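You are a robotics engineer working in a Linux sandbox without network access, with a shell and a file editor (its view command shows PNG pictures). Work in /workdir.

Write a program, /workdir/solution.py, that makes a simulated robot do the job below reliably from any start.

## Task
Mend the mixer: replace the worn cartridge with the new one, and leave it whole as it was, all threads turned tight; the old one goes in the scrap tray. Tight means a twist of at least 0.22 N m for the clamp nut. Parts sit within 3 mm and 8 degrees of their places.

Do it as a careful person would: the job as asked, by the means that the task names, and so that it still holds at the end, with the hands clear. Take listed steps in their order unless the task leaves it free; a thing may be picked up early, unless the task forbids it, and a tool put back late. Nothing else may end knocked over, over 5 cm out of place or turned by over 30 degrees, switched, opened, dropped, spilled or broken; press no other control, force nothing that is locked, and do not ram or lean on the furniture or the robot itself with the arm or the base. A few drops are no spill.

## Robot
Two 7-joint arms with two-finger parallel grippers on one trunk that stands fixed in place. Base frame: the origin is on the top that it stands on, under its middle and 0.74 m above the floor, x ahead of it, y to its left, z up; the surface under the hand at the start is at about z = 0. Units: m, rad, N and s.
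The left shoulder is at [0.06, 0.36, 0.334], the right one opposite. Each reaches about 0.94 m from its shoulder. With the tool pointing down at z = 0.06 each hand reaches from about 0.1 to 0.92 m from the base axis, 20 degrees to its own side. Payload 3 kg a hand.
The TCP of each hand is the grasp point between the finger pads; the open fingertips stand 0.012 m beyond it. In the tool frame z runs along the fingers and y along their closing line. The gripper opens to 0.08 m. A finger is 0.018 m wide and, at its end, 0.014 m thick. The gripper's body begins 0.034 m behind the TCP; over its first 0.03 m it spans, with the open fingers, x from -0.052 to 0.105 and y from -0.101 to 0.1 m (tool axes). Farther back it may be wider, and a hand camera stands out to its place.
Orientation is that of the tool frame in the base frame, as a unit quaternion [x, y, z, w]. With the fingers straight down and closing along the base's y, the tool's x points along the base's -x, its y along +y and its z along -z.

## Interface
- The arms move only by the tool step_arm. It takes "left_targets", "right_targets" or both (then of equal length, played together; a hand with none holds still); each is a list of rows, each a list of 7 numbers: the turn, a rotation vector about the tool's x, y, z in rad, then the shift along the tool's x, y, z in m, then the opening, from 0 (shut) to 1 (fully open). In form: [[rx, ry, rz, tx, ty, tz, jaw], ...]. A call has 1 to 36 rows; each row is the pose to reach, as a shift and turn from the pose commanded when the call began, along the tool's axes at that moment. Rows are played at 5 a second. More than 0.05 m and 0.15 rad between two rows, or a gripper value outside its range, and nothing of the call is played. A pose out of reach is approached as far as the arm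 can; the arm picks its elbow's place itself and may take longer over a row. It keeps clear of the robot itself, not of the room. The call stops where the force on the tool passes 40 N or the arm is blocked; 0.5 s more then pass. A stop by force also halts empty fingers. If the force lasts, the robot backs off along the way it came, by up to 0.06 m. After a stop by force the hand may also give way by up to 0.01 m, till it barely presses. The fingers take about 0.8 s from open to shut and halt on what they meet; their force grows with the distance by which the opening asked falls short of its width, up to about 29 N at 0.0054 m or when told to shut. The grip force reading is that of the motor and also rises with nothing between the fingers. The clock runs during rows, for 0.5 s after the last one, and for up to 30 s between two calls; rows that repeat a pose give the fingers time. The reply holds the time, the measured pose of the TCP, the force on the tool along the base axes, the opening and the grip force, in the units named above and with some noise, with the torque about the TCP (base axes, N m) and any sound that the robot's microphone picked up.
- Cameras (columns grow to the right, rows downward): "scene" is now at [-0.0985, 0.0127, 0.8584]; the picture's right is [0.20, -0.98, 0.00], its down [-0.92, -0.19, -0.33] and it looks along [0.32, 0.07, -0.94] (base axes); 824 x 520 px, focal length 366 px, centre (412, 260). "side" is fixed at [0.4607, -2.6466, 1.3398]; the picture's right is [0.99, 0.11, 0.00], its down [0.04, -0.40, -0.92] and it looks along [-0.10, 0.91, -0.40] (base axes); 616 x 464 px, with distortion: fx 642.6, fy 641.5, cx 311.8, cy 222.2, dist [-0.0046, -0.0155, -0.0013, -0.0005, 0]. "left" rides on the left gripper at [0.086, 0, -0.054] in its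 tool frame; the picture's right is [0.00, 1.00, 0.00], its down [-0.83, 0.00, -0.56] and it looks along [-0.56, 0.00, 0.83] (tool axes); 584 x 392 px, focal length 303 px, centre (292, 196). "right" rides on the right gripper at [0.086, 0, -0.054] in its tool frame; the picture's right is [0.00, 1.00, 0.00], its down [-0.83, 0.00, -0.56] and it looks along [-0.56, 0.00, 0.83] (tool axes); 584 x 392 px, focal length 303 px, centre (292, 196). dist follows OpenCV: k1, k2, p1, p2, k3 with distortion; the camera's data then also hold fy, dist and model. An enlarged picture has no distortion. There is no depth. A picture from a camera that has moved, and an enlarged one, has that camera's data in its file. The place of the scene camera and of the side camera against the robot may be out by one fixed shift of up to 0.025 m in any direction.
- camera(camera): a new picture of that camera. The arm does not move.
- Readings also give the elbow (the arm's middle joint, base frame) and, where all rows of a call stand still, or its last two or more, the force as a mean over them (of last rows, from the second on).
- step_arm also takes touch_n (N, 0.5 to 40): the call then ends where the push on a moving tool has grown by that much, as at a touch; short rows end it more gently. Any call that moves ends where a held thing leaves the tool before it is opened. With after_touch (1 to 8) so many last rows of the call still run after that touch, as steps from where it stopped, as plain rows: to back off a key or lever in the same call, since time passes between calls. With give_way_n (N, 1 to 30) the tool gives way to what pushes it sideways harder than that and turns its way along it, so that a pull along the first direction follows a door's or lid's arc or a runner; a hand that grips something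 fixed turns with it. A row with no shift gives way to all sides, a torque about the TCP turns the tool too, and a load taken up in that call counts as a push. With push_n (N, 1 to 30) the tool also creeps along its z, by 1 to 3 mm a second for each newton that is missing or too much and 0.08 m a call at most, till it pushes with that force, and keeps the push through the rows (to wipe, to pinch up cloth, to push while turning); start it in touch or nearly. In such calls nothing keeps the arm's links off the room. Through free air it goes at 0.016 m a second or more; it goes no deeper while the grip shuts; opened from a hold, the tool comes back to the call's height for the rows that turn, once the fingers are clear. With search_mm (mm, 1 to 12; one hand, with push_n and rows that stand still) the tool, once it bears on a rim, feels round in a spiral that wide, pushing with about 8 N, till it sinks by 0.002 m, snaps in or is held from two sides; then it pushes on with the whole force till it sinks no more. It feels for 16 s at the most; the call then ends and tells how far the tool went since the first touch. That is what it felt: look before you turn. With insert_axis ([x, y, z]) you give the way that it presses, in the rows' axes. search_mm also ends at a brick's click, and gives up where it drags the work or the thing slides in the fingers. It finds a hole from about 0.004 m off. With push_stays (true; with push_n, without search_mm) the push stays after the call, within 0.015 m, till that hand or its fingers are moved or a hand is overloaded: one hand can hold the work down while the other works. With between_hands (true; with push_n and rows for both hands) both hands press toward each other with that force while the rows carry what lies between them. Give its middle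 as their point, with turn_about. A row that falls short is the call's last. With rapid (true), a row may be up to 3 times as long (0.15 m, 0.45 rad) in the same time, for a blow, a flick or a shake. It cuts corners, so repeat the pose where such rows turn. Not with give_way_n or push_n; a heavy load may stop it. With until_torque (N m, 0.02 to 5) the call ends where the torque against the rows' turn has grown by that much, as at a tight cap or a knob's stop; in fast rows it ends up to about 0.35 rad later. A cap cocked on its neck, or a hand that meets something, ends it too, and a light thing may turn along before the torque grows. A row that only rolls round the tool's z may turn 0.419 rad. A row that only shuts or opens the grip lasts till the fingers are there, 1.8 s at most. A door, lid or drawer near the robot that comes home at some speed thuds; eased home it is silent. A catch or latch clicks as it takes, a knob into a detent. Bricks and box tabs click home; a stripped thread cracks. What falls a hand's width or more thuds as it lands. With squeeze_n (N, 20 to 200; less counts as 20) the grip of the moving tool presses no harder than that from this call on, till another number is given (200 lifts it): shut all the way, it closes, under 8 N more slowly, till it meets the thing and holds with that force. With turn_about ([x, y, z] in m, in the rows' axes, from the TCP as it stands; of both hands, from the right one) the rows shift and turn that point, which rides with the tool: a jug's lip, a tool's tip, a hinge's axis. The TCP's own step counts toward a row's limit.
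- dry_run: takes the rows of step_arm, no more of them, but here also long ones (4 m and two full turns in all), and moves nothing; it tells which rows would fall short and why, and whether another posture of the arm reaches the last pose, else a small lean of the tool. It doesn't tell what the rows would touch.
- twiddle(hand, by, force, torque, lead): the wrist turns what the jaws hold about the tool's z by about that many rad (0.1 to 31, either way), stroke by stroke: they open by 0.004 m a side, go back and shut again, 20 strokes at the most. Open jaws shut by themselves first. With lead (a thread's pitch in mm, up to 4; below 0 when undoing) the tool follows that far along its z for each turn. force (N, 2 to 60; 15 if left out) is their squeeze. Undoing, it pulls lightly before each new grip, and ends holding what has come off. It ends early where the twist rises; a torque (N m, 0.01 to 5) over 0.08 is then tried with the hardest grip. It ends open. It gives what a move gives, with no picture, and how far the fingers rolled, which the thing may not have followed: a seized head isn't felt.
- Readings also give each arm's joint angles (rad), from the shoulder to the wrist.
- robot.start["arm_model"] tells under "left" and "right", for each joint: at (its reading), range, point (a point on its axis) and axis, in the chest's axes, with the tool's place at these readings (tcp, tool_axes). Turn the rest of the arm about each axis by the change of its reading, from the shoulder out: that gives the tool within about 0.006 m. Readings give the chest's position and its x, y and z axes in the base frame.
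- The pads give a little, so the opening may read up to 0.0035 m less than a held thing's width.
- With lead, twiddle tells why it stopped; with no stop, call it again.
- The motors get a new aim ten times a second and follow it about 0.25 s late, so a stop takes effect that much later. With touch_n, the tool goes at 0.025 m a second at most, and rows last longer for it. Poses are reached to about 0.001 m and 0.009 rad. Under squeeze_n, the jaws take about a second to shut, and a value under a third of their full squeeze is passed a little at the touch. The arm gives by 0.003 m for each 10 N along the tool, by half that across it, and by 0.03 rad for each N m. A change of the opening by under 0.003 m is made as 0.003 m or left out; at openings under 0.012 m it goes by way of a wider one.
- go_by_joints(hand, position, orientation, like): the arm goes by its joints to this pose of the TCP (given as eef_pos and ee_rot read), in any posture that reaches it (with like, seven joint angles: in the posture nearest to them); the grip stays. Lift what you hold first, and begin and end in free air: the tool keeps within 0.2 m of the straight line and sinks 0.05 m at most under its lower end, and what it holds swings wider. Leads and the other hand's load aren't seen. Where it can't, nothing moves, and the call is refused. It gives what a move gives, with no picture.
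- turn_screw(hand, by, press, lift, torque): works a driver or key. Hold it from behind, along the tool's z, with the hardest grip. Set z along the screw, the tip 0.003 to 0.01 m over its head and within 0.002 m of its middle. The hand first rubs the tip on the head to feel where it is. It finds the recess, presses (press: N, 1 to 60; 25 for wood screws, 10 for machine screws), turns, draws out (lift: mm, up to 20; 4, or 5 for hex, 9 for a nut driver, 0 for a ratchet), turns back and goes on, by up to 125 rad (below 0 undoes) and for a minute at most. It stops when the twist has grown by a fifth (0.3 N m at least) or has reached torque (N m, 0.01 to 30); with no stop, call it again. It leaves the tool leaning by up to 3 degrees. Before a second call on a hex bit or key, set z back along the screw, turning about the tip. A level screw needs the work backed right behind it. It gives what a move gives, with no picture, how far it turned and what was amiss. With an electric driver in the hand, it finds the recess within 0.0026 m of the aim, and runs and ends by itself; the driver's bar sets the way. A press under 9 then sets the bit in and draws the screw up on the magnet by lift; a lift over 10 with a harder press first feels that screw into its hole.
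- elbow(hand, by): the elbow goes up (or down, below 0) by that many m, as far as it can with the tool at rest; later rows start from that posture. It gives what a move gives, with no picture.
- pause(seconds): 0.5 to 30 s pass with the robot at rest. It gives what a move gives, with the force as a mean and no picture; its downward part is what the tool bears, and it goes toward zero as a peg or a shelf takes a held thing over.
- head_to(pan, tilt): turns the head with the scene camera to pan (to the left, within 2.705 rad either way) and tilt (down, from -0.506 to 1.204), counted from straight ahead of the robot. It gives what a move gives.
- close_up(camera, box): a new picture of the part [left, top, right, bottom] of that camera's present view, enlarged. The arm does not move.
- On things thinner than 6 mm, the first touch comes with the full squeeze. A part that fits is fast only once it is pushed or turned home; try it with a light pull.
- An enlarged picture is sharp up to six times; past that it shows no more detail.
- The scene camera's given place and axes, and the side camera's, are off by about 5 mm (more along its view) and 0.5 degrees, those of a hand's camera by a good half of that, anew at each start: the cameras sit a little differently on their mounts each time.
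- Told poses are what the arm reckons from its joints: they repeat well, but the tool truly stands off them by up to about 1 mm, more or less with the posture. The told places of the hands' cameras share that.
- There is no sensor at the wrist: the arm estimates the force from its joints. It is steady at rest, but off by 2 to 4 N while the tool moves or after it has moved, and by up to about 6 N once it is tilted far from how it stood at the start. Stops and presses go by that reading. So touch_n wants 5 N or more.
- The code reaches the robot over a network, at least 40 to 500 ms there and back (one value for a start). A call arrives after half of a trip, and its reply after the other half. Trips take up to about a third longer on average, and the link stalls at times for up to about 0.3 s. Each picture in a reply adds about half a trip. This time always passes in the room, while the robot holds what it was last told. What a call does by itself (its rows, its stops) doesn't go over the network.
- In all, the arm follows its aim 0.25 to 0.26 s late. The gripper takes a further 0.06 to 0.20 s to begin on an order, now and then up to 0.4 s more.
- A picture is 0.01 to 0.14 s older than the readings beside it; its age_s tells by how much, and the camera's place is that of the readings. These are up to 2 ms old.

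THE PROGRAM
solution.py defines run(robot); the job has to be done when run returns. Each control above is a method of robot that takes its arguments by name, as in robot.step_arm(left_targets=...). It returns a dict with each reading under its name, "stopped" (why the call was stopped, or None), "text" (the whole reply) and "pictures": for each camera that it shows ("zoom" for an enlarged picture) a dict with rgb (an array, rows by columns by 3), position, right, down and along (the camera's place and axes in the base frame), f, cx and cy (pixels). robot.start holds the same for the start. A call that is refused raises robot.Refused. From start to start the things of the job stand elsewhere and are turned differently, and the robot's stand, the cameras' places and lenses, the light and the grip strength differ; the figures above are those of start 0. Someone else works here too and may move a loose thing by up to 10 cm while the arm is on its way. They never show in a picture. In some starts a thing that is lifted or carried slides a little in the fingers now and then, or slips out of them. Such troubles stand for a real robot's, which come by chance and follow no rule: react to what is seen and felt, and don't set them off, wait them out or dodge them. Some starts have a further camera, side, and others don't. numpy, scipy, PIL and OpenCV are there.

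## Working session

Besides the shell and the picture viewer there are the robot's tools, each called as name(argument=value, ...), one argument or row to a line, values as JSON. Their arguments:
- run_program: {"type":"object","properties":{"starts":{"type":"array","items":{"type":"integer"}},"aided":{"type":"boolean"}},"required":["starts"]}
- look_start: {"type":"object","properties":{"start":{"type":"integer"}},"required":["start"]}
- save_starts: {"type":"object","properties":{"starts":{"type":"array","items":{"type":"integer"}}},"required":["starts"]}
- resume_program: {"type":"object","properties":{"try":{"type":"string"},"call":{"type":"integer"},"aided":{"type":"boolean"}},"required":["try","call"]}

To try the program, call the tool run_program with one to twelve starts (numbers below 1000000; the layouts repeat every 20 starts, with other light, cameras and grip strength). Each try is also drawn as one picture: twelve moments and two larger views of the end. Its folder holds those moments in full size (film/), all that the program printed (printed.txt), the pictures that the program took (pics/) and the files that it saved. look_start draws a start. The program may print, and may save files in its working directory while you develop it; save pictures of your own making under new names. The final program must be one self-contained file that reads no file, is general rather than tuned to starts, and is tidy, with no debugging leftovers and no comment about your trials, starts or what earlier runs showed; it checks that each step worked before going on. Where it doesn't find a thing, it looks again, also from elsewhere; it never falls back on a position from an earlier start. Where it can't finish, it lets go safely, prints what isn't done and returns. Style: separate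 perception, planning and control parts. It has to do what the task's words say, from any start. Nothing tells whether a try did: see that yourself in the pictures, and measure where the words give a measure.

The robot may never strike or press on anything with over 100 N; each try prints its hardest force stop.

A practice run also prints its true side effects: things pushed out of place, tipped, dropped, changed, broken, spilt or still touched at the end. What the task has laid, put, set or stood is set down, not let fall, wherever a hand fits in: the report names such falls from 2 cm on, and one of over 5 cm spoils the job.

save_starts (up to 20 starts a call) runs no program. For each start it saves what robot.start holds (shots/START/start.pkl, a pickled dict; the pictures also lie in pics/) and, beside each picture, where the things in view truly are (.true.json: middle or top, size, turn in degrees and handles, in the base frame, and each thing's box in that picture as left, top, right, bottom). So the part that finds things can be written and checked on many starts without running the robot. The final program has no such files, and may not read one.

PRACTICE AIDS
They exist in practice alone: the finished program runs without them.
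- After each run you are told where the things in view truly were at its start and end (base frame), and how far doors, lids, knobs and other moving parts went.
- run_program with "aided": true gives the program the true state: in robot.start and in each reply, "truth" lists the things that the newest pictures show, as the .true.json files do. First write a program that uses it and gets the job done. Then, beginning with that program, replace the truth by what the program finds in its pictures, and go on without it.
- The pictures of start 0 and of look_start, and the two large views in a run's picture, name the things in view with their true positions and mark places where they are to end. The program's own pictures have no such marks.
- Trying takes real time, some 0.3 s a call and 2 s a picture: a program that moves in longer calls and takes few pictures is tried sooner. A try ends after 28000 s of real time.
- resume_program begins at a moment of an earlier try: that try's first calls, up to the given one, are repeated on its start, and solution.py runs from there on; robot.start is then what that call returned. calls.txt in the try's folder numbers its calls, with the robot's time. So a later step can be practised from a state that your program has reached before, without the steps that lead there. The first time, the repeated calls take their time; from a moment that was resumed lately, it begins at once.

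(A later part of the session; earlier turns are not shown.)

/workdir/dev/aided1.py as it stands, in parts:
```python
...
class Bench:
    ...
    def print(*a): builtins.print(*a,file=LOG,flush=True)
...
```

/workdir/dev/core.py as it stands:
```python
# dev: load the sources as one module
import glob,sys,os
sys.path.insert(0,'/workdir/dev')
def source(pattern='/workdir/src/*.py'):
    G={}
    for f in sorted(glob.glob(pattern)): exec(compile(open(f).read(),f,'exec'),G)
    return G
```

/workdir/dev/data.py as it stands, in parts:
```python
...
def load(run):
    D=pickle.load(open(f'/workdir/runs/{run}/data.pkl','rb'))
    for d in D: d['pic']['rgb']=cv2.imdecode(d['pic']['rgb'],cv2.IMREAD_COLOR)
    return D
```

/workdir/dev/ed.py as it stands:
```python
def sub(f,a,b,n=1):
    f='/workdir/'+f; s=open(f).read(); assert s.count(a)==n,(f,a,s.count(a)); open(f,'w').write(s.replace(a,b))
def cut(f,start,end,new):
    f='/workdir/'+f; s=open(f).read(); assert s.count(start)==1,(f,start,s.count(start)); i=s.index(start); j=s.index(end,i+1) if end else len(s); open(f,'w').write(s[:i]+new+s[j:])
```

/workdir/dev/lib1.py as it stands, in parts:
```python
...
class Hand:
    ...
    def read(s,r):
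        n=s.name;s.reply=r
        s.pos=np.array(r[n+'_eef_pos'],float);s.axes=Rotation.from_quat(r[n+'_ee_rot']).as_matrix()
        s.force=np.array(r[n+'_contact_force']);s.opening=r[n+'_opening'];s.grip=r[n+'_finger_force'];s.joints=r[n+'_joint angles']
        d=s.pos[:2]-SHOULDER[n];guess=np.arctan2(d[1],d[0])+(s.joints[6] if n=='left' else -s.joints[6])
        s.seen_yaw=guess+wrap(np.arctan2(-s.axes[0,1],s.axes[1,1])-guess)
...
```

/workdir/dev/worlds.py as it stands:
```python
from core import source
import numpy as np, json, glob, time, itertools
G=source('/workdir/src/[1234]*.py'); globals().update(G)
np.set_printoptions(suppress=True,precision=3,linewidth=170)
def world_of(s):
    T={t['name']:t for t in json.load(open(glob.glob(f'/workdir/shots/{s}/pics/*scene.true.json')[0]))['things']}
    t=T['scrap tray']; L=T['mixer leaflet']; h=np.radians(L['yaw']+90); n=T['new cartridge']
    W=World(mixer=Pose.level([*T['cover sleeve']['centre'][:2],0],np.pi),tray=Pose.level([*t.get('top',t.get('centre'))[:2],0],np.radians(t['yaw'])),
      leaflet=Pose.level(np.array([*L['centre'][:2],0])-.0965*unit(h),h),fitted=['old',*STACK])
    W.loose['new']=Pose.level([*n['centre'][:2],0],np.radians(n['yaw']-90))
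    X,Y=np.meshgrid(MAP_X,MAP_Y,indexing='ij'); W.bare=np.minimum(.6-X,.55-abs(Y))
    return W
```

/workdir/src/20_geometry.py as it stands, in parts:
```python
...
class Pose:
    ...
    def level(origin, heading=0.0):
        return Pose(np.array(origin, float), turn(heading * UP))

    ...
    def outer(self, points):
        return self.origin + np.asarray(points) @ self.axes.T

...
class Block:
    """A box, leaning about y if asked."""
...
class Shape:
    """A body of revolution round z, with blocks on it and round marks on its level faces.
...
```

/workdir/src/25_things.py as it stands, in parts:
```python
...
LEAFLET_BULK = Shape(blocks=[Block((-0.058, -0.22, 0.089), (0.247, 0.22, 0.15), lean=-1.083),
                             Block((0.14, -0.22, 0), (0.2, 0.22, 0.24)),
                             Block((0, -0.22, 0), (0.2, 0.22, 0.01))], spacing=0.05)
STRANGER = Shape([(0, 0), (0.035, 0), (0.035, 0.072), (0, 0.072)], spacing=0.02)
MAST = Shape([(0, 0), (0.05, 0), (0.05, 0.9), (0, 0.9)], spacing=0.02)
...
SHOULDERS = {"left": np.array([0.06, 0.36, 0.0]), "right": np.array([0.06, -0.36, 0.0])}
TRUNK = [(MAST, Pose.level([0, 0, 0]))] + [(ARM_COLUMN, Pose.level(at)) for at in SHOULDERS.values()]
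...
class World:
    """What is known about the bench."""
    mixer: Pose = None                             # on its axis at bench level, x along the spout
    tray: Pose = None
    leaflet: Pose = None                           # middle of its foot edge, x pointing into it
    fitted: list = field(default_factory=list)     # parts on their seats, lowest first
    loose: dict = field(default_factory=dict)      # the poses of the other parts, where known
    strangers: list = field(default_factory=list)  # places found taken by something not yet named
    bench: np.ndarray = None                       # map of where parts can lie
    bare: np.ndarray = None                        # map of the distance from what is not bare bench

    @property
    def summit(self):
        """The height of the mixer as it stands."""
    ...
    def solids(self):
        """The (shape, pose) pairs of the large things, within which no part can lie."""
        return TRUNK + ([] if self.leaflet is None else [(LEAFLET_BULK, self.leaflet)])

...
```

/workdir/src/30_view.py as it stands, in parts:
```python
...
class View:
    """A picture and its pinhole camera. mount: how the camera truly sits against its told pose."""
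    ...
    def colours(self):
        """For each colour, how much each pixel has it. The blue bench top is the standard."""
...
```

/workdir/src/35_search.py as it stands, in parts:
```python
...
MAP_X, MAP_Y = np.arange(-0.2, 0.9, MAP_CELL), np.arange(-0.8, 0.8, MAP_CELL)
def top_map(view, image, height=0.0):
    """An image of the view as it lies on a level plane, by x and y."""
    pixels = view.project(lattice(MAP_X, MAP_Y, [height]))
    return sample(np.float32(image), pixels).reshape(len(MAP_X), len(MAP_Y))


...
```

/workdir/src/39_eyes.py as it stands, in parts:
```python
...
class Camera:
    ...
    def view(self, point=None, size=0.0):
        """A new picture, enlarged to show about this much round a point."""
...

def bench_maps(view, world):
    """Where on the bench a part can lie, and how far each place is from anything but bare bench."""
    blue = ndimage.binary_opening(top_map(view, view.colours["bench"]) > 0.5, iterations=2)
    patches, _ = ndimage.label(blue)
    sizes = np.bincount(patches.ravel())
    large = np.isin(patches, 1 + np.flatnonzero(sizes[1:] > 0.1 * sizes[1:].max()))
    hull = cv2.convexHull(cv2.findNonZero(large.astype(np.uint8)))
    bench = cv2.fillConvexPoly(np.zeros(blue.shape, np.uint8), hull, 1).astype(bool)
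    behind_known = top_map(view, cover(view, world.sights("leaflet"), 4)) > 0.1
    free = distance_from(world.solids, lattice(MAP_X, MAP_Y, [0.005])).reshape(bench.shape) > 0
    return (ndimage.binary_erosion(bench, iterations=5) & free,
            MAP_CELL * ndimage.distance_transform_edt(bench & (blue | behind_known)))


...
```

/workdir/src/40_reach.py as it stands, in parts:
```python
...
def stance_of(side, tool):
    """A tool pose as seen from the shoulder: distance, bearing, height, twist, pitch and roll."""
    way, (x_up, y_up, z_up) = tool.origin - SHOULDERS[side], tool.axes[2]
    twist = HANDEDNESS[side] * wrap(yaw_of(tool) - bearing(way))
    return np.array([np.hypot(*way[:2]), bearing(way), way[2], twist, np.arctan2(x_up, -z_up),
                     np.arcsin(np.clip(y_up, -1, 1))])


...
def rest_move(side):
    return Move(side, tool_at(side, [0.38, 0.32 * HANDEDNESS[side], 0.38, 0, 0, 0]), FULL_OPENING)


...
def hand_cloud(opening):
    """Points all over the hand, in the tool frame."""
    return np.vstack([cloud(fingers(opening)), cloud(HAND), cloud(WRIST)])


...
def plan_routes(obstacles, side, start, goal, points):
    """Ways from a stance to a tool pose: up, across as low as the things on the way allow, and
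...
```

View /workdir/m2.png

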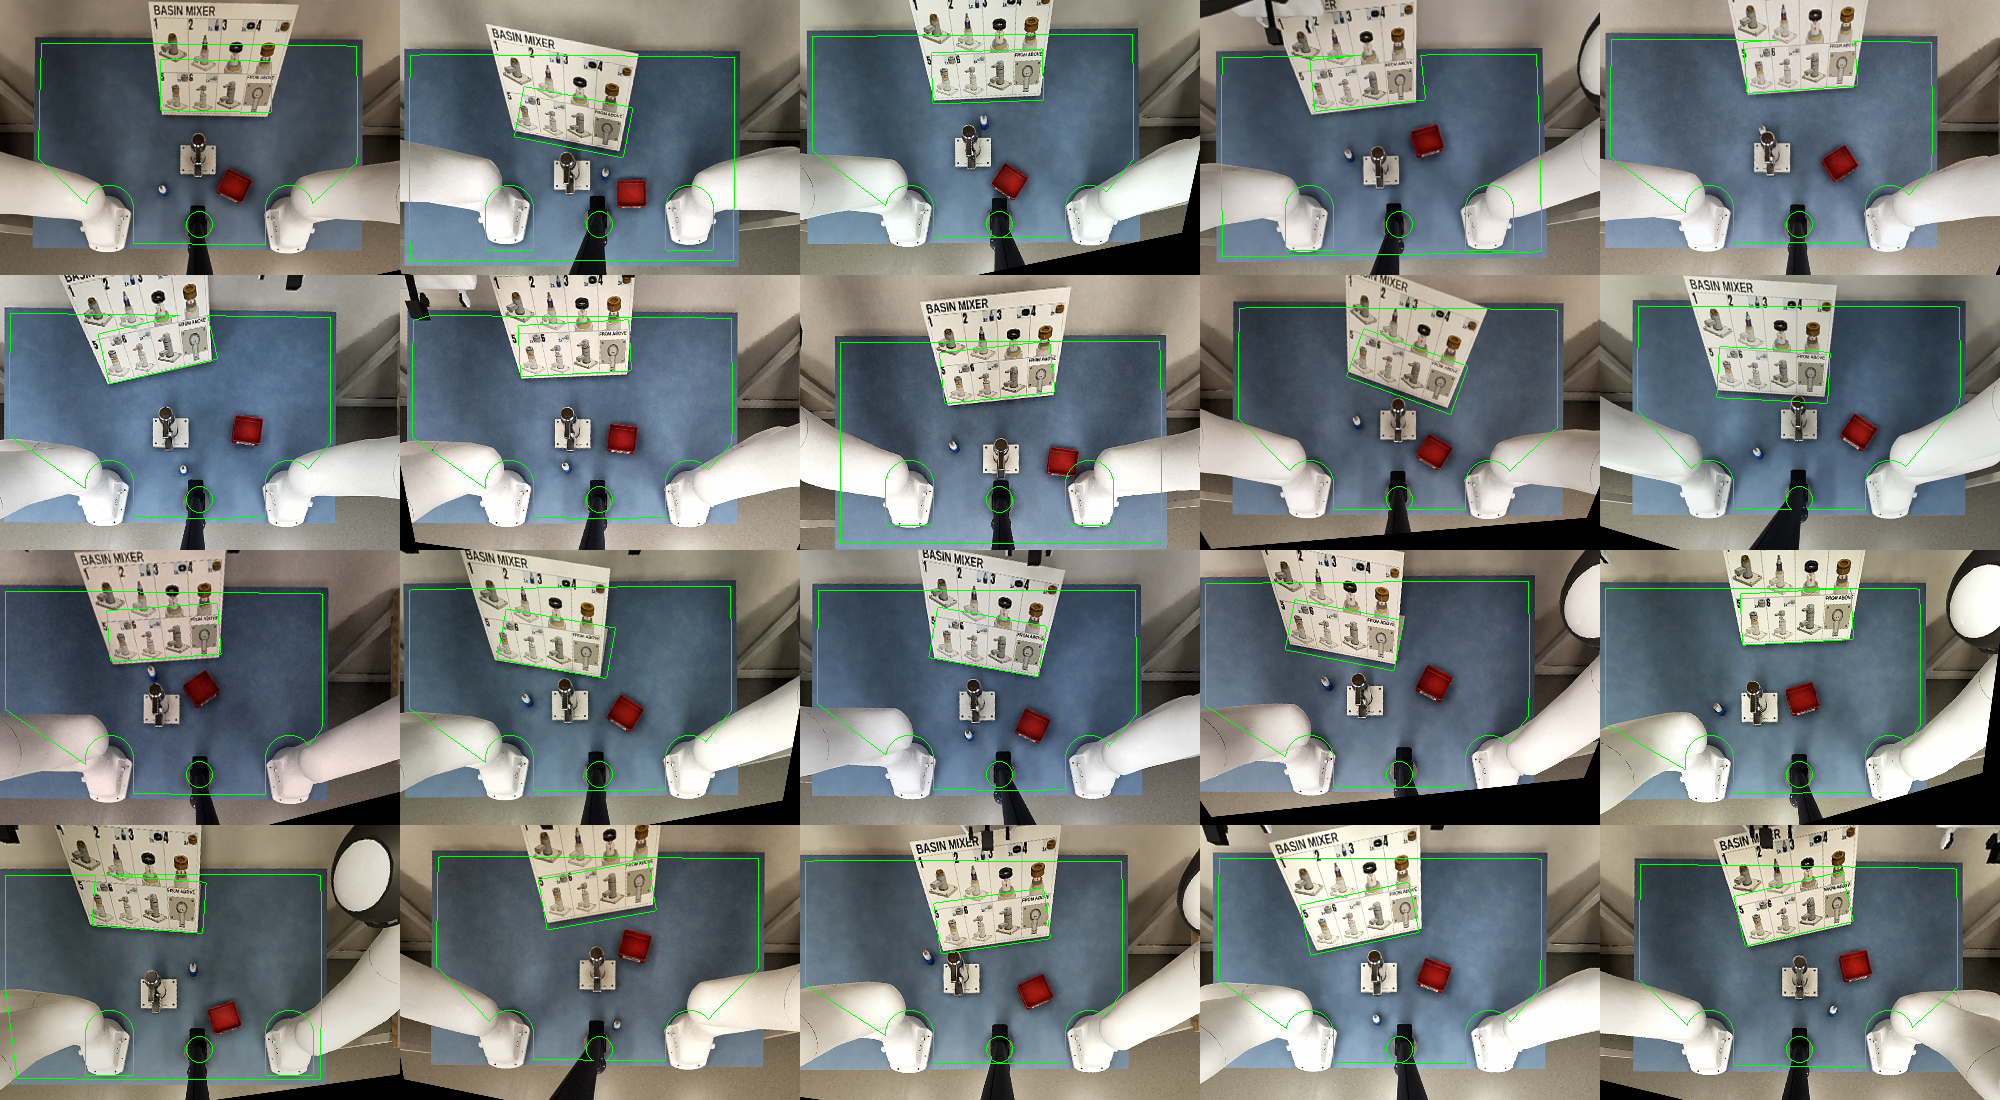

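View /workdir/runs/047_start102/film.png

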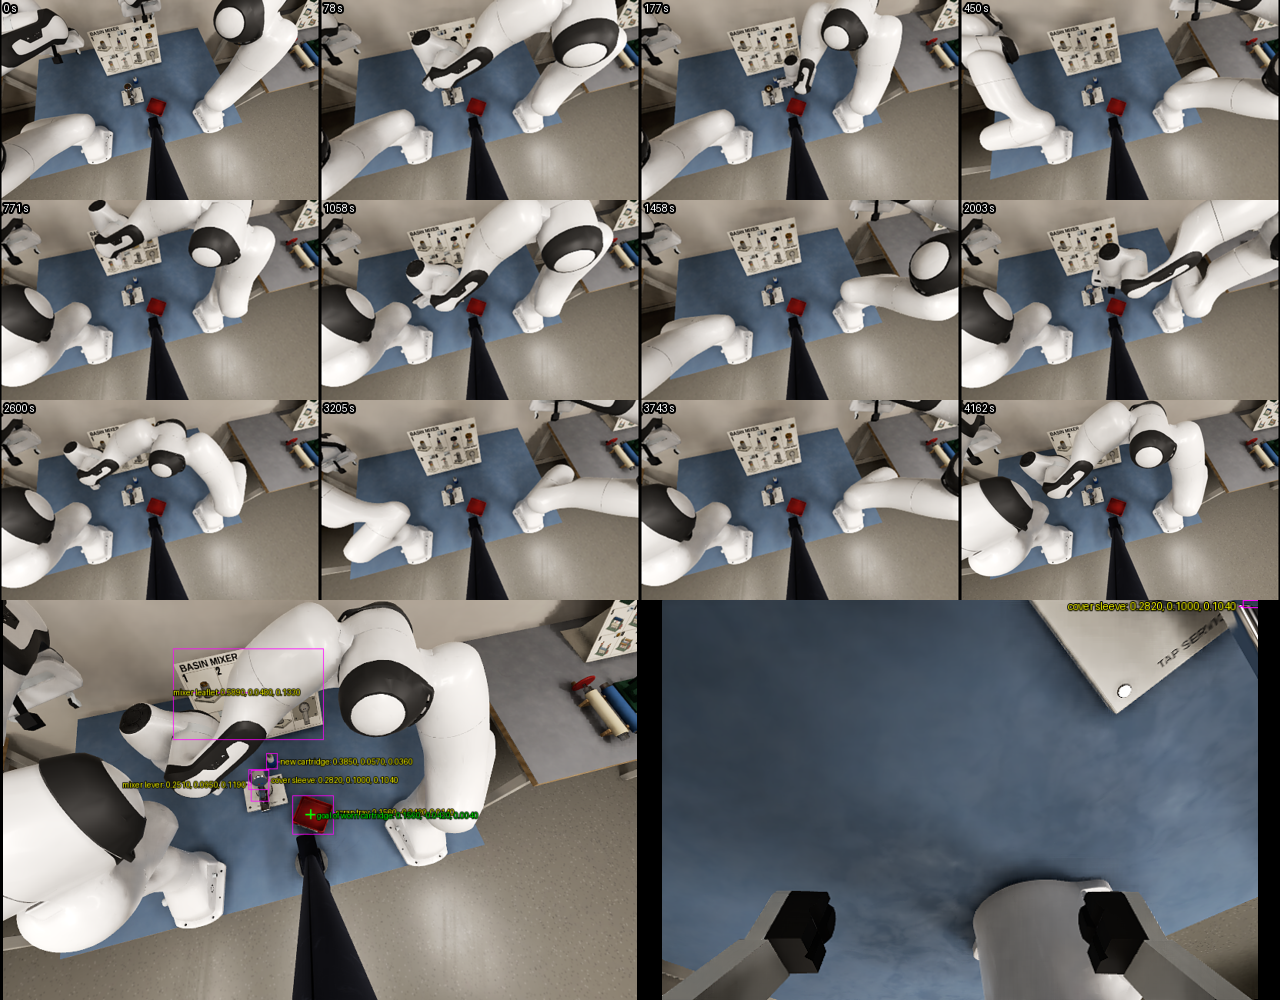

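```bash
cd /workdir && cat > dev/t_tmp.py <<'EOF'
import pickle,glob,numpy as np
for d in sorted(glob.glob('/workdir/runs/047*')):
    rec=pickle.load(open(d+'/rec.pkl','rb')); last=None; print(d, open(d+'/probe.txt').read().split('\n'))
    for r in rec:
        t=r['truth'].get('lever')
        if t and t['centre'][2]>.08 and r['fn'] in('examine','find_anywhere'):
            key=(tuple(np.round(t['centre'],3)),t['tilt'])
            if key!=last:
                w=r['args'][1][1]; m=w['mixer'][1]
                print('  ',r['n'],'rel',np.round((np.array(t['centre'])-m)*1000),'tilt',t['tilt'],'yaw',t['yaw'],'z',t['foot_top_z'],t['size'], {k:v for k,v in t.items() if k not in('name','centre','tilt','yaw','foot_top_z','size','box','at')})
            last=key
EOF
python3 dev/t_tmp.py
```

```text
/workdir/runs/047_start102 ['ok 77', 'the lever is nowhere to be seen 3967', '']
   21 rel [-30.  -0. 139.] tilt 0 yaw -90.0 z [0.123, 0.155] [0.048, 0.107, 0.032] {}
   41 rel [-32.   2. 142.] tilt 22 yaw -90.0 z [0.107, 0.178] [0.048, 0.107, 0.032] {}
   101 rel [-31.  -5. 119.] tilt 74 yaw -88.0 z [0.06, 0.178] [0.048, 0.107, 0.032] {}
/workdir/runs/047_start103 ['ok 155', 'ok 19', 'the lever is nowhere to be seen 4708', '']
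   25 rel [-30.  -0. 139.] tilt 0 yaw -90.0 z [0.123, 0.155] [0.048, 0.107, 0.032] {}
   268 rel [-29.  -1. 118.] tilt 75 yaw -84.0 z [0.062, 0.174] [0.048, 0.107, 0.032] {}
/workdir/runs/047_start107 ['the lever is nowhere to be seen 6601', '']
   25 rel [-31.   0. 139.] tilt 0 yaw -90.0 z [0.123, 0.155] [0.048, 0.107, 0.032] {}
   45 rel [-27.  -2. 120.] tilt 79 yaw -86.0 z [0.06, 0.179] [0.048, 0.107, 0.032] {}
/workdir/runs/047_start110 ['ok 170', 'ok 155', 'ok 50', '']
   22 rel [-30.  -0. 139.] tilt 0 yaw -90.0 z [0.123, 0.155] [0.048, 0.107, 0.032] {}
/workdir/runs/047_start115 ['ok 78', 'ok 148', 'no hand gets at the lever 7440', '']
   22 rel [-30.   0. 139.] tilt 0 yaw -90.0 z [0.123, 0.155] [0.048, 0.107, 0.032] {}
   42 rel [-33.   2. 142.] tilt 18 yaw -92.0 z [0.108, 0.176] [0.048, 0.107, 0.032] {}
   254 rel [-32.  -9. 142.] tilt 40 yaw -80.0 z [0.101, 0.182] [0.048, 0.107, 0.032] {}
/workdir/runs/047_start121 ['ok 18', 'ok 61', 'the lever is nowhere to be seen 5032', '']
   25 rel [-30.   0. 139.] tilt 0 yaw -90.0 z [0.123, 0.155] [0.048, 0.107, 0.032] {}
   69 rel [-32.   1. 143.] tilt 12 yaw -91.0 z [0.115, 0.171] [0.048, 0.107, 0.032] {}
   116 rel [-27.  17. 119.] tilt 80 yaw -119.0 z [0.058, 0.179] [0.048, 0.107, 0.032] {}
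```

```bash
cd /workdir && cat > dev/t_tmp.py <<'EOF'
import re,glob,numpy as np,collections
far={102:.78,103:.70,107:.652,110:.752,115:.72,121:.70}
for d in sorted(glob.glob('/workdir/runs/047*')):
    L=open(d+'/log.txt').read().split('\n'); s=int(d.split('start')[1])
    seen=collections.defaultdict(list)
    for l in L:
        if '= find_anywhere lever' in l:
            for m,p,t in re.findall(r'm(\d\.\d\d) \[([^\]]*)\] t(\d+)',l):
                p=np.array([float(x) for x in p.split()])
                if float(m)>=.23: seen[tuple((p[:2]/80).round().astype(int)*80)].append(float(m))
    print(s,'far',far[s],' '.join(f"({k[0]},{k[1]}):{len(v)}x{max(v)}" for k,v in sorted(seen.items())))
    ins=[float(x) for l in L for x in re.findall(r'= inspect m(\d\.\d\d)',l)]
    print('   inspects',len(ins),np.histogram(ins,[0,.1,.15,.2,.23,.3,.37,1])[0])
EOF
python3 dev/t_tmp.py; W=200 ./lg '047_start115' 'inspect|examine|!!' | sed -n 20,60p
```

```text
102 far 0.78 (-160,80):1x0.38 (-80,0):6x0.28 (-80,80):17x0.53 (0,-80):11x0.41 (0,0):17x0.44 (80,0):1x0.24 (160,480):3x0.29 (160,560):2x0.33 (240,0):2x0.36 (240,80):22x0.39 (240,160):11x0.44 (240,320):7x0.31 (240,400):1x0.23 (240,560):9x0.34 (320,80):1x0.35 (320,160):2x0.31 (320,240):2x0.32 (320,320):2x0.23 (320,720):5x0.34 (400,160):10x0.33 (400,240):10x0.35 (400,480):2x0.31 (560,560):10x0.32 (560,640):3x0.24 (560,720):5x0.36 (640,480):4x0.32 (640,560):1x0.33 (640,640):1x0.34 (640,720):1x0.31 (640,800):2x0.39 (720,-320):4x0.26 (720,320):1x0.25 (720,560):8x0.34 (720,640):3x0.33 (800,640):7x0.3
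   inspects 148 [67  9 36 30  4  0  2]
103 far 0.7 (-160,0):14x0.37 (-80,0):16x0.47 (-80,640):3x0.24 (-80,720):2x0.33 (0,-80):9x0.36 (0,80):2x0.31 (80,-80):1x0.58 (80,640):12x0.45 (80,720):3x0.38 (160,-640):1x0.35 (160,0):1x0.42 (160,80):5x0.31 (160,160):9x0.36 (160,240):3x0.68 (160,320):2x0.24 (160,400):2x0.25 (160,480):1x0.25 (160,640):2x0.34 (240,-480):1x0.3 (240,0):9x0.3 (240,80):32x0.47 (240,160):3x0.33 (240,640):4x0.4 (320,560):5x0.24 (400,320):1x0.23 (400,400):5x0.37 (400,640):8x0.38 (480,-640):1x0.31 (480,400):2x0.32 (480,480):1x0.29 (480,560):1x0.32 (480,640):1x0.24 (560,640):10x0.35 (640,-320):1x0.24 (640,-240):3x0.24 (640,-160):2x0.24 (640,-80):4x0.42 (640,560):4x0.33 (640,640):1x0.3 (640,720):1x0.23 (720,-160):1x0.32 (720,-80):1x0.38 (720,640):6x0.29
   inspects 138 [40 19 46 26  2  0  5]
107 far 0.652 (-240,-80):1x0.32 (-240,80):7x0.37 (-160,-80):7x0.37 (-160,0):2x0.37 (-160,80):7x0.34 (-80,0):6x0.36 (-80,80):9x0.36 (0,-80):22x0.46 (0,0):13x0.38 (0,160):1x0.31 (80,-320):17x0.34 (80,-240):1x0.31 (80,0):3x0.39 (80,80):4x0.3 (160,0):25x0.36 (160,320):2x0.24 (160,560):5x0.33 (160,640):2x0.26 (240,-640):3x0.33 (240,-80):3x0.28 (240,0):1x0.23 (240,320):1x0.23 (240,560):2x0.29 (240,640):1x0.27 (240,720):1x0.32 (320,-640):6x0.34 (320,-560):5x0.25 (320,560):5x0.32 (320,640):4x0.25 (400,480):1x0.23 (400,560):4x0.3 (480,-720):1x0.31 (480,-640):3x0.31 (480,480):1x0.36 (480,560):1x0.28 (480,640):10x0.4 (560,-640):8x0.38 (560,-480):7x0.39 (560,-400):1x0.25 (560,320):2x0.3 (560,400):14x0.29 (560,480):1x0.36 (560,560):3x0.32 (640,-480):4x0.33 (640,-400):2x0.26 (640,400):4x0.3 (640,480):1x0.24 (640,560):5x0.29
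   inspects 189 [52  9 62 56  9  0  1]
110 far 0.752 (0,240):1x0.57 (80,160):1x0.62 (160,0):1x0.71 (240,160):4x0.33 (240,560):2x0.47 (240,640):1x0.31 (320,720):3x0.33 (480,0):2x0.27
   inspects 14 [2 0 2 2 1 0 7]
115 far 0.72 (-160,0):9x0.39 (-80,0):16x0.38 (-80,640):1x0.32 (-80,720):4x0.33 (0,0):23x0.41 (0,80):1x0.32 (0,560):7x0.34 (80,0):7x0.5 (80,240):8x0.38 (160,80):1x0.29 (160,160):17x0.33 (160,240):5x0.43 (160,320):6x0.35 (160,560):5x0.31 (240,80):10x0.31 (240,160):69x0.47 (240,240):8x0.32 (240,320):6x0.38 (240,720):7x0.36 (320,80):1x0.35 (320,160):14x0.33 (320,240):1x0.28 (320,320):1x0.26 (320,720):2x0.25 (320,880):1x0.25 (480,320):1x0.29 (480,560):5x0.3 (480,720):1x0.26 (480,800):3x0.4 (560,0):2x0.26 (560,560):6x0.33 (560,800):13x0.39 (640,560):3x0.27 (640,640):4x0.32 (640,720):3x0.25 (720,720):3x0.25
   inspects 210 [55 12 48 49 30  7  9]
121 far 0.7 (-160,0):23x0.38 (-80,0):26x0.5 (-80,240):1x0.26 (-80,800):3x0.37 (0,-80):12x0.37 (0,0):16x0.62 (0,80):9x0.47 (0,240):1x0.32 (80,80):1x0.33 (80,160):1x0.24 (80,240):5x0.3 (160,80):26x0.59 (160,160):15x0.43 (160,240):5x0.36 (240,80):1x0.28 (240,160):3x0.26 (240,240):2x0.59 (240,720):4x0.35 (320,560):3x0.38 (320,640):4x0.3 (320,720):1x0.23 (400,640):14x0.36 (400,720):1x0.32 (480,640):6x0.4 (480,720):10x0.59 (480,800):5x0.42 (560,-320):1x0.23 (560,-160):2x0.23 (560,400):4x0.29 (560,480):2x0.27 (560,640):8x0.33 (640,480):4x0.31 (640,640):11x0.34 (640,720):8x0.33 (720,640):2x0.37
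   inspects 161 [30 20 55 53  1  0  2]
 145 301.4 = inspect m0.18 at[235. 139.3 122.6] tilt 1 ERR~[146.3 122.3 118.5] (true tilt 90)
 150 311.9 > inspect lever [101.6 -9.6 18.4]
 154 335.8 = examine lever 1 m0.47 at[93.3 22.2 23.2] tilt 90 ERR~[-1.4 -0.6 -0.7] (true tilt 90)
 157 341.7 = examine lever 2 m0.46 at[93.4 22.7 23.1] tilt 90 ERR~[-1.2 -0.1 -0.7] (true tilt 90)
 157 341.7 = inspect m0.46 at[93.3 22.7 23.2] tilt 90 ERR~[-1.3 -0.1 -0.7] (true tilt 90)
 157 341.7 !! go no hand gets there
 164 361.8 > inspect lever [117. 27.8 18.3]
 167 363.7 = examine lever 1 m0.31 at[85.7 15.5 23.2] tilt 90 ERR~[22.1 53.4 -0.6] (true tilt 90)
 171 374.1 = examine lever 2 m0.33 at[85.9 16.1 23.5] tilt 90 ERR~[22.4 54. -0.5] (true tilt 90)
 182 400.5 = examine lever 3 m0.30 at[86. 14.6 23.5] tilt 91 ERR~[22.4 52.5 -0.6] (true tilt 90)
 189 421.4 = examine lever 4 m0.30 at[86. 15.2 23.5] tilt 91 ERR~[22.5 53.1 -0.6] (true tilt 90)
 189 421.4 = inspect m0.30 at[85.9 15.2 23.5] tilt 91 ERR~[22.3 53.1 -0.6] (true tilt 90)
 192 431.5 > inspect lever [ 90. -17.4 18.4]
 195 448.7 = examine lever 1 m0.55 at[85.9 15.1 23.4] tilt 90 ERR~[-0.3 -0.6 -0.6] (true tilt 90)
 198 454.6 = examine lever 2 m0.52 at[85.7 15.4 23.5] tilt 90 ERR~[-0.2 -0.3 -0.6] (true tilt 90)
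 198 454.6 = inspect m0.52 at[85.7 15.3 23.5] tilt 90 ERR~[-0.2 -0.4 -0.6] (true tilt 90)
 227 514.6 > inspect lever [356.3 141.7 15.8]
 230 518.6 = examine lever 1 m0.75 at[375.8 162. -0.2] tilt 0 ERR[ 0.1 -0.2 -0.2] dh 0.2 (true tilt 0)
 230 518.6 = inspect m0.75 at[375.8 162. -0.2] tilt 0 ERR[ 0.1 -0.2 -0.2] dh 0.2 (true tilt 0)
 254 557.1 > inspect lever [201.6 137.6 138.2]
 257 570.9 = examine lever 1 m0.39 at[237.2 145.2 122.9] tilt 2 ERR~[ 8. -1.4 -4.1] (true tilt 40)
 260 576.3 = examine lever 2 m0.34 at[236.2 144.6 122.9] tilt 2 ERR~[ 6.9 -1.9 -4.2] (true tilt 40)
 264 584.6 = examine lever 3 m0.28 at[236.2 144.7 122.9] tilt 2 ERR~[ 6.9 -1.7 -4.2] (true tilt 40)
 271 602.8 = examine lever 4 m0.24 at[236.1 144.8 122.9] tilt 2 ERR~[ 6.9 -1.7 -4.2] (true tilt 40)
 271 602.8 = inspect m0.24 at[236.2 144.7 122.9] tilt 2 ERR~[ 6.9 -1.7 -4.2] (true tilt 40)
 271 602.8 > inspect lever [264.7 676. 14.7]
 279 623.5 = examine lever 1 m0.01 at[244.2 726.9 48.4] tilt 90 ERR~[ 44.5 556. -108. ] (true tilt 40)
 279 623.5 = inspect m0.01 at[244.2 726.9 48.4] tilt 90 ERR~[ 44.5 556. -108. ] (true tilt 40)
 279 623.5 > inspect lever [179. 178.5 18.4]
 291 645.8 = examine lever 1 m0.32 at[163. 136.4 23.4] tilt 90 ERR~[ -11.1 15.7 -123.6] (true tilt 40)
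 294 655.6 = examine lever 2 m0.16 at[162.9 136.6 23.4] tilt 90 ERR~[ -11.2 15.9 -123.6] (true tilt 40)
 294 655.6 = inspect m0.16 at[162.9 136.5 23.4] tilt 90 ERR~[ -11.2 15.8 -123.6] (true tilt 40)
 299 669.2 > inspect lever [280.5 189.4 14.7]
 303 688.0 = examine lever 1 m0.43 at[280.9 142.3 54. ] tilt 91 ERR~[ 65.7 27. -102.6] (true tilt 40)
 306 696.8 = examine lever 2 m0.23 at[266.7 189.2 37. ] tilt 112 ERR~[ 79.2 19.1 -115.2] (true tilt 40)
 310 710.4 = examine lever 3 m0.15 at[266.5 189.1 37. ] tilt 112 ERR~[ 78.9 19. -115.2] (true tilt 40)
 310 710.4 = inspect m0.15 at[266.6 189.2 37. ] tilt 112 ERR~[ 79.1 19. -115.2] (true tilt 40)
 310 710.4 > inspect lever [-121.6 663. 18.4]
 321 759.7 = examine lever 1 m0.25 at[-149.4 711.9 23.1] tilt 91 ERR~[-337.8 540.2 -113.5] (true tilt 40)
 324 768.0 = examine lever 2 m0.15 at[-138.8 727.4 32.3] tilt 174 ERR~[-339.5 558.4 -127.7] (true tilt 40)
 324 768.0 = inspect m0.15 at[-138.9 727.4 32.3] tilt 174 ERR~[-339.6 558.4 -127.7] (true tilt 40)
```

```bash
cd /workdir && cp -r src old/src_ctx12 && cat dev/ed.py && cd dev && cat > t_tmp.py <<'EOF'
from ed import *
# --- the wall
sub('src/25_things.py','''STRANGER = Shape(''','''WALL = Shape(blocks=[Block((0, -1.5, 0), (0.5, 1.5, 1.5))], spacing=0.5)
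STRANGER = Shape(''')
sub('src/25_things.py','''    fitted: list = field(''','''    wall: Pose = None                              # on the far edge of the bench, x pointing into it
    fitted: list = field(''')
sub('src/25_things.py','''        return TRUNK + ([] if self.leaflet is None else [(LEAFLET_BULK, self.leaflet)])''',
'''        return TRUNK + [thing for thing in ((LEAFLET_BULK, self.leaflet), (WALL, self.wall))
                        if thing[1] is not None]''')
cut('src/39_eyes.py','def bench_maps(view, world):','    behind_known =','''def bench_top(view):
    """A map of the large patches of bench top that show in a view."""
    blue = ndimage.binary_opening(top_map(view, view.colours["bench"]) > 0.5, iterations=2)
    patches, _ = ndimage.label(blue)
    sizes = np.bincount(patches.ravel())
    return np.isin(patches, 1 + np.flatnonzero(sizes[1:] > 0.1 * sizes[1:].max()))


def find_wall(view):
    """The wall is taken to begin where the bench ends."""
    depths = [MAP_X[strip].max() for strip in bench_top(view).T if strip.any()]
    return Pose.level([np.percentile(depths, 70), 0, 0])


def bench_maps(view, world):
    """Where on the bench a part can lie, and how far each place is from anything but bare bench."""
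    blue = bench_top(view)
    hull = cv2.convexHull(cv2.findNonZero(blue.astype(np.uint8)))
    bench = cv2.fillConvexPoly(np.zeros(blue.shape, np.uint8), hull, 1).astype(bool)
''')
EOF
python3 t_tmp.py && sed -n 64,100p ../src/39_eyes.py
```

```text
def sub(f,a,b,n=1):
    f='/workdir/'+f; s=open(f).read(); assert s.count(a)==n,(f,a,s.count(a)); open(f,'w').write(s.replace(a,b))
def cut(f,start,end,new):
    f='/workdir/'+f; s=open(f).read(); assert s.count(start)==1,(f,start,s.count(start)); i=s.index(start); j=s.index(end,i+1) if end else len(s); open(f,'w').write(s[:i]+new+s[j:])
    return mount_of(numbers), mixer_of(numbers), support


def bench_top(view):
    """A map of the large patches of bench top that show in a view."""
    blue = ndimage.binary_opening(top_map(view, view.colours["bench"]) > 0.5, iterations=2)
    patches, _ = ndimage.label(blue)
    sizes = np.bincount(patches.ravel())
    return np.isin(patches, 1 + np.flatnonzero(sizes[1:] > 0.1 * sizes[1:].max()))


def find_wall(view):
    """The wall is taken to begin where the bench ends."""
    depths = [MAP_X[strip].max() for strip in bench_top(view).T if strip.any()]
    return Pose.level([np.percentile(depths, 70), 0, 0])


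def bench_maps(view, world):
    """Where on the bench a part can lie, and how far each place is from anything but bare bench."""
    blue = bench_top(view)
    hull = cv2.convexHull(cv2.findNonZero(blue.astype(np.uint8)))
    bench = cv2.fillConvexPoly(np.zeros(blue.shape, np.uint8), hull, 1).astype(bool)
    behind_known = top_map(view, cover(view, world.sights("leaflet"), 4)) > 0.1
    free = distance_from(world.solids, lattice(MAP_X, MAP_Y, [0.005])).reshape(bench.shape) > 0
    return (ndimage.binary_erosion(bench, iterations=5) & free,
            MAP_CELL * ndimage.distance_transform_edt(bench & (blue | behind_known)))


def is_bare(view, place, radius, screens):
    """Whether the bench is bare round a place, as far as it shows past these things."""
    points = place + lattice(*[np.arange(-radius, radius, 0.003)] * 2, [0.0])
    pixels = view.project(points[np.linalg.norm(points - place, axis=1) < radius])
    pixels = pixels[view.frames(pixels) & (sample(np.float32(cover(view, screens, 8)), pixels) < 0.1)]
    return len(pixels) < 20 or np.mean(sample(view.colours["bench"], pixels) < 0.3) < 0.1


def examine(views, world, name, spot, earlier=()):
```

save_starts(
  starts=[80,81,82,83,84,85,86,87,88,89,90,91,92,93,94,95,96,97,98,99],
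)

```text
shots/80: start.pkl, pics/000_scene.true.json, pics/000_right.true.json, pics/000_left.true.json, pics/000_side.true.json
shots/81: start.pkl, pics/000_scene.true.json, pics/000_right.true.json, pics/000_left.true.json
shots/82: start.pkl, pics/000_scene.true.json, pics/000_right.true.json, pics/000_left.true.json
shots/83: start.pkl, pics/000_scene.true.json, pics/000_right.true.json, pics/000_left.true.json, pics/000_side.true.json
shots/84: start.pkl, pics/000_scene.true.json, pics/000_right.true.json, pics/000_left.true.json, pics/000_side.true.json
shots/85: start.pkl, pics/000_scene.true.json, pics/000_right.true.json, pics/000_left.true.json, pics/000_side.true.json
shots/86: start.pkl, pics/000_scene.true.json, pics/000_right.true.json, pics/000_left.true.json, pics/000_side.true.json
shots/87: start.pkl, pics/000_scene.true.json, pics/000_right.true.json, pics/000_left.true.json
shots/88: start.pkl, pics/000_scene.true.json, pics/000_right.true.json, pics/000_left.true.json, pics/000_side.true.json
shots/89: start.pkl, pics/000_scene.true.json, pics/000_right.true.json, pics/000_left.true.json, pics/000_side.true.json
shots/90: start.pkl, pics/000_scene.true.json, pics/000_right.true.json, pics/000_left.true.json, pics/000_side.true.json
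shots/91: start.pkl, pics/000_scene.true.json, pics/000_right.true.json, pics/000_left.true.json
shots/92: start.pkl, pics/000_scene.true.json, pics/000_right.true.json, pics/000_left.true.json, pics/000_side.true.json
shots/93: start.pkl, pics/000_scene.true.json, pics/000_right.true.json, pics/000_left.true.json, pics/000_side.true.json
shots/94: start.pkl, pics/000_scene.true.json, pics/000_right.true.json, pics/000_left.true.json, pics/000_side.true.json
shots/95: start.pkl, pics/000_scene.true.json, pics/000_right.true.json, pics/000_left.true.json
shots/96: start.pkl, pics/000_scene.true.json, pics/000_right.true.json, pics/000_left.true.json, pics/000_side.true.json
shots/97: start.pkl, pics/000_scene.true.json, pics/000_right.true.json, pics/000_left.true.json, pics/000_side.true.json
shots/98: start.pkl, pics/000_scene.true.json, pics/000_right.true.json, pics/000_left.true.json, pics/000_side.true.json
shots/99: start.pkl, pics/000_scene.true.json, pics/000_right.true.json, pics/000_left.true.json
```

```bash
cd /workdir/dev && cat > t_bench.py <<'EOF'
from worlds import *
import pickle, cv2
for s in [*range(20),*range(80,100)]:
    st=pickle.load(open(f'/workdir/shots/{s}/start.pkl','rb'))
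    v=View(st['pictures']['scene']); W=world_of(s)
    w=find_wall(v)
    out=[]
    for side in SHOULDERS:
        tool=Pose(np.array(st[side+'_eef_pos']),Rotation.from_quat(st[side+'_ee_rot']).as_matrix())
        hx=tool.outer(hand_cloud(.08))[:,0].max()
        obs=TRUNK+[(WALL,w)]
        t=time.time(); r=next(plan_routes(obs,side,stance_of(side,tool),rest_move(side).tool,hand_cloud(.08)),None)
        out.append(f"{side} hand to {hx:.3f} route {None if r is None else len(r)} max {0 if r is None else max(p.outer(hand_cloud(.08))[:,0].max() for p in r):.3f}")
    print(s,f'wall {w.origin[0]:.3f} rel mixer {w.origin[0]-W.mixer.origin[0]:.3f}',*out)
EOF
python3 t_bench.py
```

```text
0 wall 0.740 rel mixer 0.458 left hand to 0.582 route 15 max 0.583 right hand to 0.577 route 10 max 0.577
1 wall 0.688 rel mixer 0.506 left hand to 0.606 route 9 max 0.595 right hand to 0.517 route 14 max 0.538
2 wall 0.772 rel mixer 0.490 left hand to 0.569 route 6 max 0.553 right hand to 0.538 route 20 max 0.571
3 wall 0.696 rel mixer 0.464 left hand to 0.515 route 11 max 0.521 right hand to 0.637 route 18 max 0.636
4 wall 0.756 rel mixer 0.474 left hand to 0.589 route 9 max 0.589 right hand to 0.558 route 17 max 0.572
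5 wall 0.752 rel mixer 0.470 left hand to 0.515 route 9 max 0.516 right hand to 0.564 route 12 max 0.565
6 wall 0.744 rel mixer 0.462 left hand to 0.486 route 6 max 0.491 right hand to 0.536 route 18 max 0.567
7 wall 0.648 rel mixer 0.466 left hand to 0.686 route 14 max 0.686 right hand to 0.629 route 9 max 0.629
8 wall 0.784 rel mixer 0.502 left hand to 0.622 route 12 max 0.622 right hand to 0.536 route 13 max 0.541
9 wall 0.792 rel mixer 0.510 left hand to 0.658 route 13 max 0.649 right hand to 0.673 route 14 max 0.673
10 wall 0.744 rel mixer 0.462 left hand to 0.568 route 5 max 0.568 right hand to 0.588 route 19 max 0.602
11 wall 0.768 rel mixer 0.486 left hand to 0.512 route 8 max 0.512 right hand to 0.591 route 19 max 0.600
12 wall 0.756 rel mixer 0.474 left hand to 0.557 route 4 max 0.533 right hand to 0.537 route 19 max 0.570
13 wall 0.788 rel mixer 0.506 left hand to 0.538 route 4 max 0.521 right hand to 0.590 route 25 max 0.625
14 wall 0.764 rel mixer 0.482 left hand to 0.497 route 4 max 0.493 right hand to 0.635 route 25 max 0.651
15 wall 0.716 rel mixer 0.484 left hand to 0.471 route 8 max 0.489 right hand to 0.658 route 24 max 0.667
16 wall 0.784 rel mixer 0.502 left hand to 0.575 route 18 max 0.585 right hand to 0.589 route 8 max 0.589
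17 wall 0.772 rel mixer 0.490 left hand to 0.510 route 5 max 0.505 right hand to 0.540 route 24 max 0.590
18 wall 0.780 rel mixer 0.498 left hand to 0.482 route 6 max 0.490 right hand to 0.536 route 19 max 0.568
19 wall 0.744 rel mixer 0.462 left hand to 0.536 route 18 max 0.566 right hand to 0.440 route 7 max 0.487
80 wall 0.776 rel mixer 0.494 left hand to 0.663 route 14 max 0.655 right hand to 0.560 route 14 max 0.563
81 wall 0.644 rel mixer 0.462 left hand to 0.607 route 9 max 0.607 right hand to 0.580 route 15 max 0.581
82 wall 0.776 rel mixer 0.494 left hand to 0.508 route 9 max 0.512 right hand to 0.613 route 20 max 0.624
83 wall 0.708 rel mixer 0.476 left hand to 0.505 route 7 max 0.506 right hand to 0.710 route 16 max 0.710
84 wall 0.768 rel mixer 0.486 left hand to 0.527 route 9 max 0.526 right hand to 0.660 route 18 max 0.660
85 wall 0.772 rel mixer 0.490 left hand to 0.498 route 10 max 0.506 right hand to 0.553 route 13 max 0.556
86 wall 0.744 rel mixer 0.462 left hand to 0.484 route 7 max 0.489 right hand to 0.620 route 21 max 0.631
87 wall 0.660 rel mixer 0.478 left hand to 0.583 route 15 max 0.587 right hand to 0.628 route 9 max 0.612
88 wall 0.792 rel mixer 0.510 left hand to 0.650 route 14 max 0.644 right hand to 0.589 route 12 max 0.589
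89 wall 0.752 rel mixer 0.470 left hand to 0.565 route 16 max 0.574 right hand to 0.587 route 12 max 0.586
90 wall 0.756 rel mixer 0.474 left hand to 0.527 route 4 max 0.513 right hand to 0.660 route 23 max 0.669
91 wall 0.756 rel mixer 0.474 left hand to 0.546 route 6 max 0.532 right hand to 0.536 route 18 max 0.567
92 wall 0.752 rel mixer 0.470 left hand to 0.593 route 6 max 0.573 right hand to 0.537 route 20 max 0.569
93 wall 0.776 rel mixer 0.494 left hand to 0.468 route 4 max 0.487 right hand to 0.538 route 23 max 0.593
94 wall 0.752 rel mixer 0.470 left hand to 0.403 route 7 max 0.487 right hand to 0.637 route 25 max 0.656
95 wall 0.704 rel mixer 0.472 left hand to 0.470 route 7 max 0.488 right hand to 0.657 route 22 max 0.663
96 wall 0.764 rel mixer 0.482 left hand to 0.535 route 19 max 0.564 right hand to 0.516 route 7 max 0.514
97 wall 0.780 rel mixer 0.498 left hand to 0.440 route 7 max 0.487 right hand to 0.678 route 23 max 0.680
98 wall 0.760 rel mixer 0.478 left hand to 0.598 route 7 max 0.598 right hand to 0.613 route 20 max 0.623
99 wall 0.772 rel mixer 0.490 left hand to 0.621 route 20 max 0.626 right hand to 0.578 route 7 max 0.561
```

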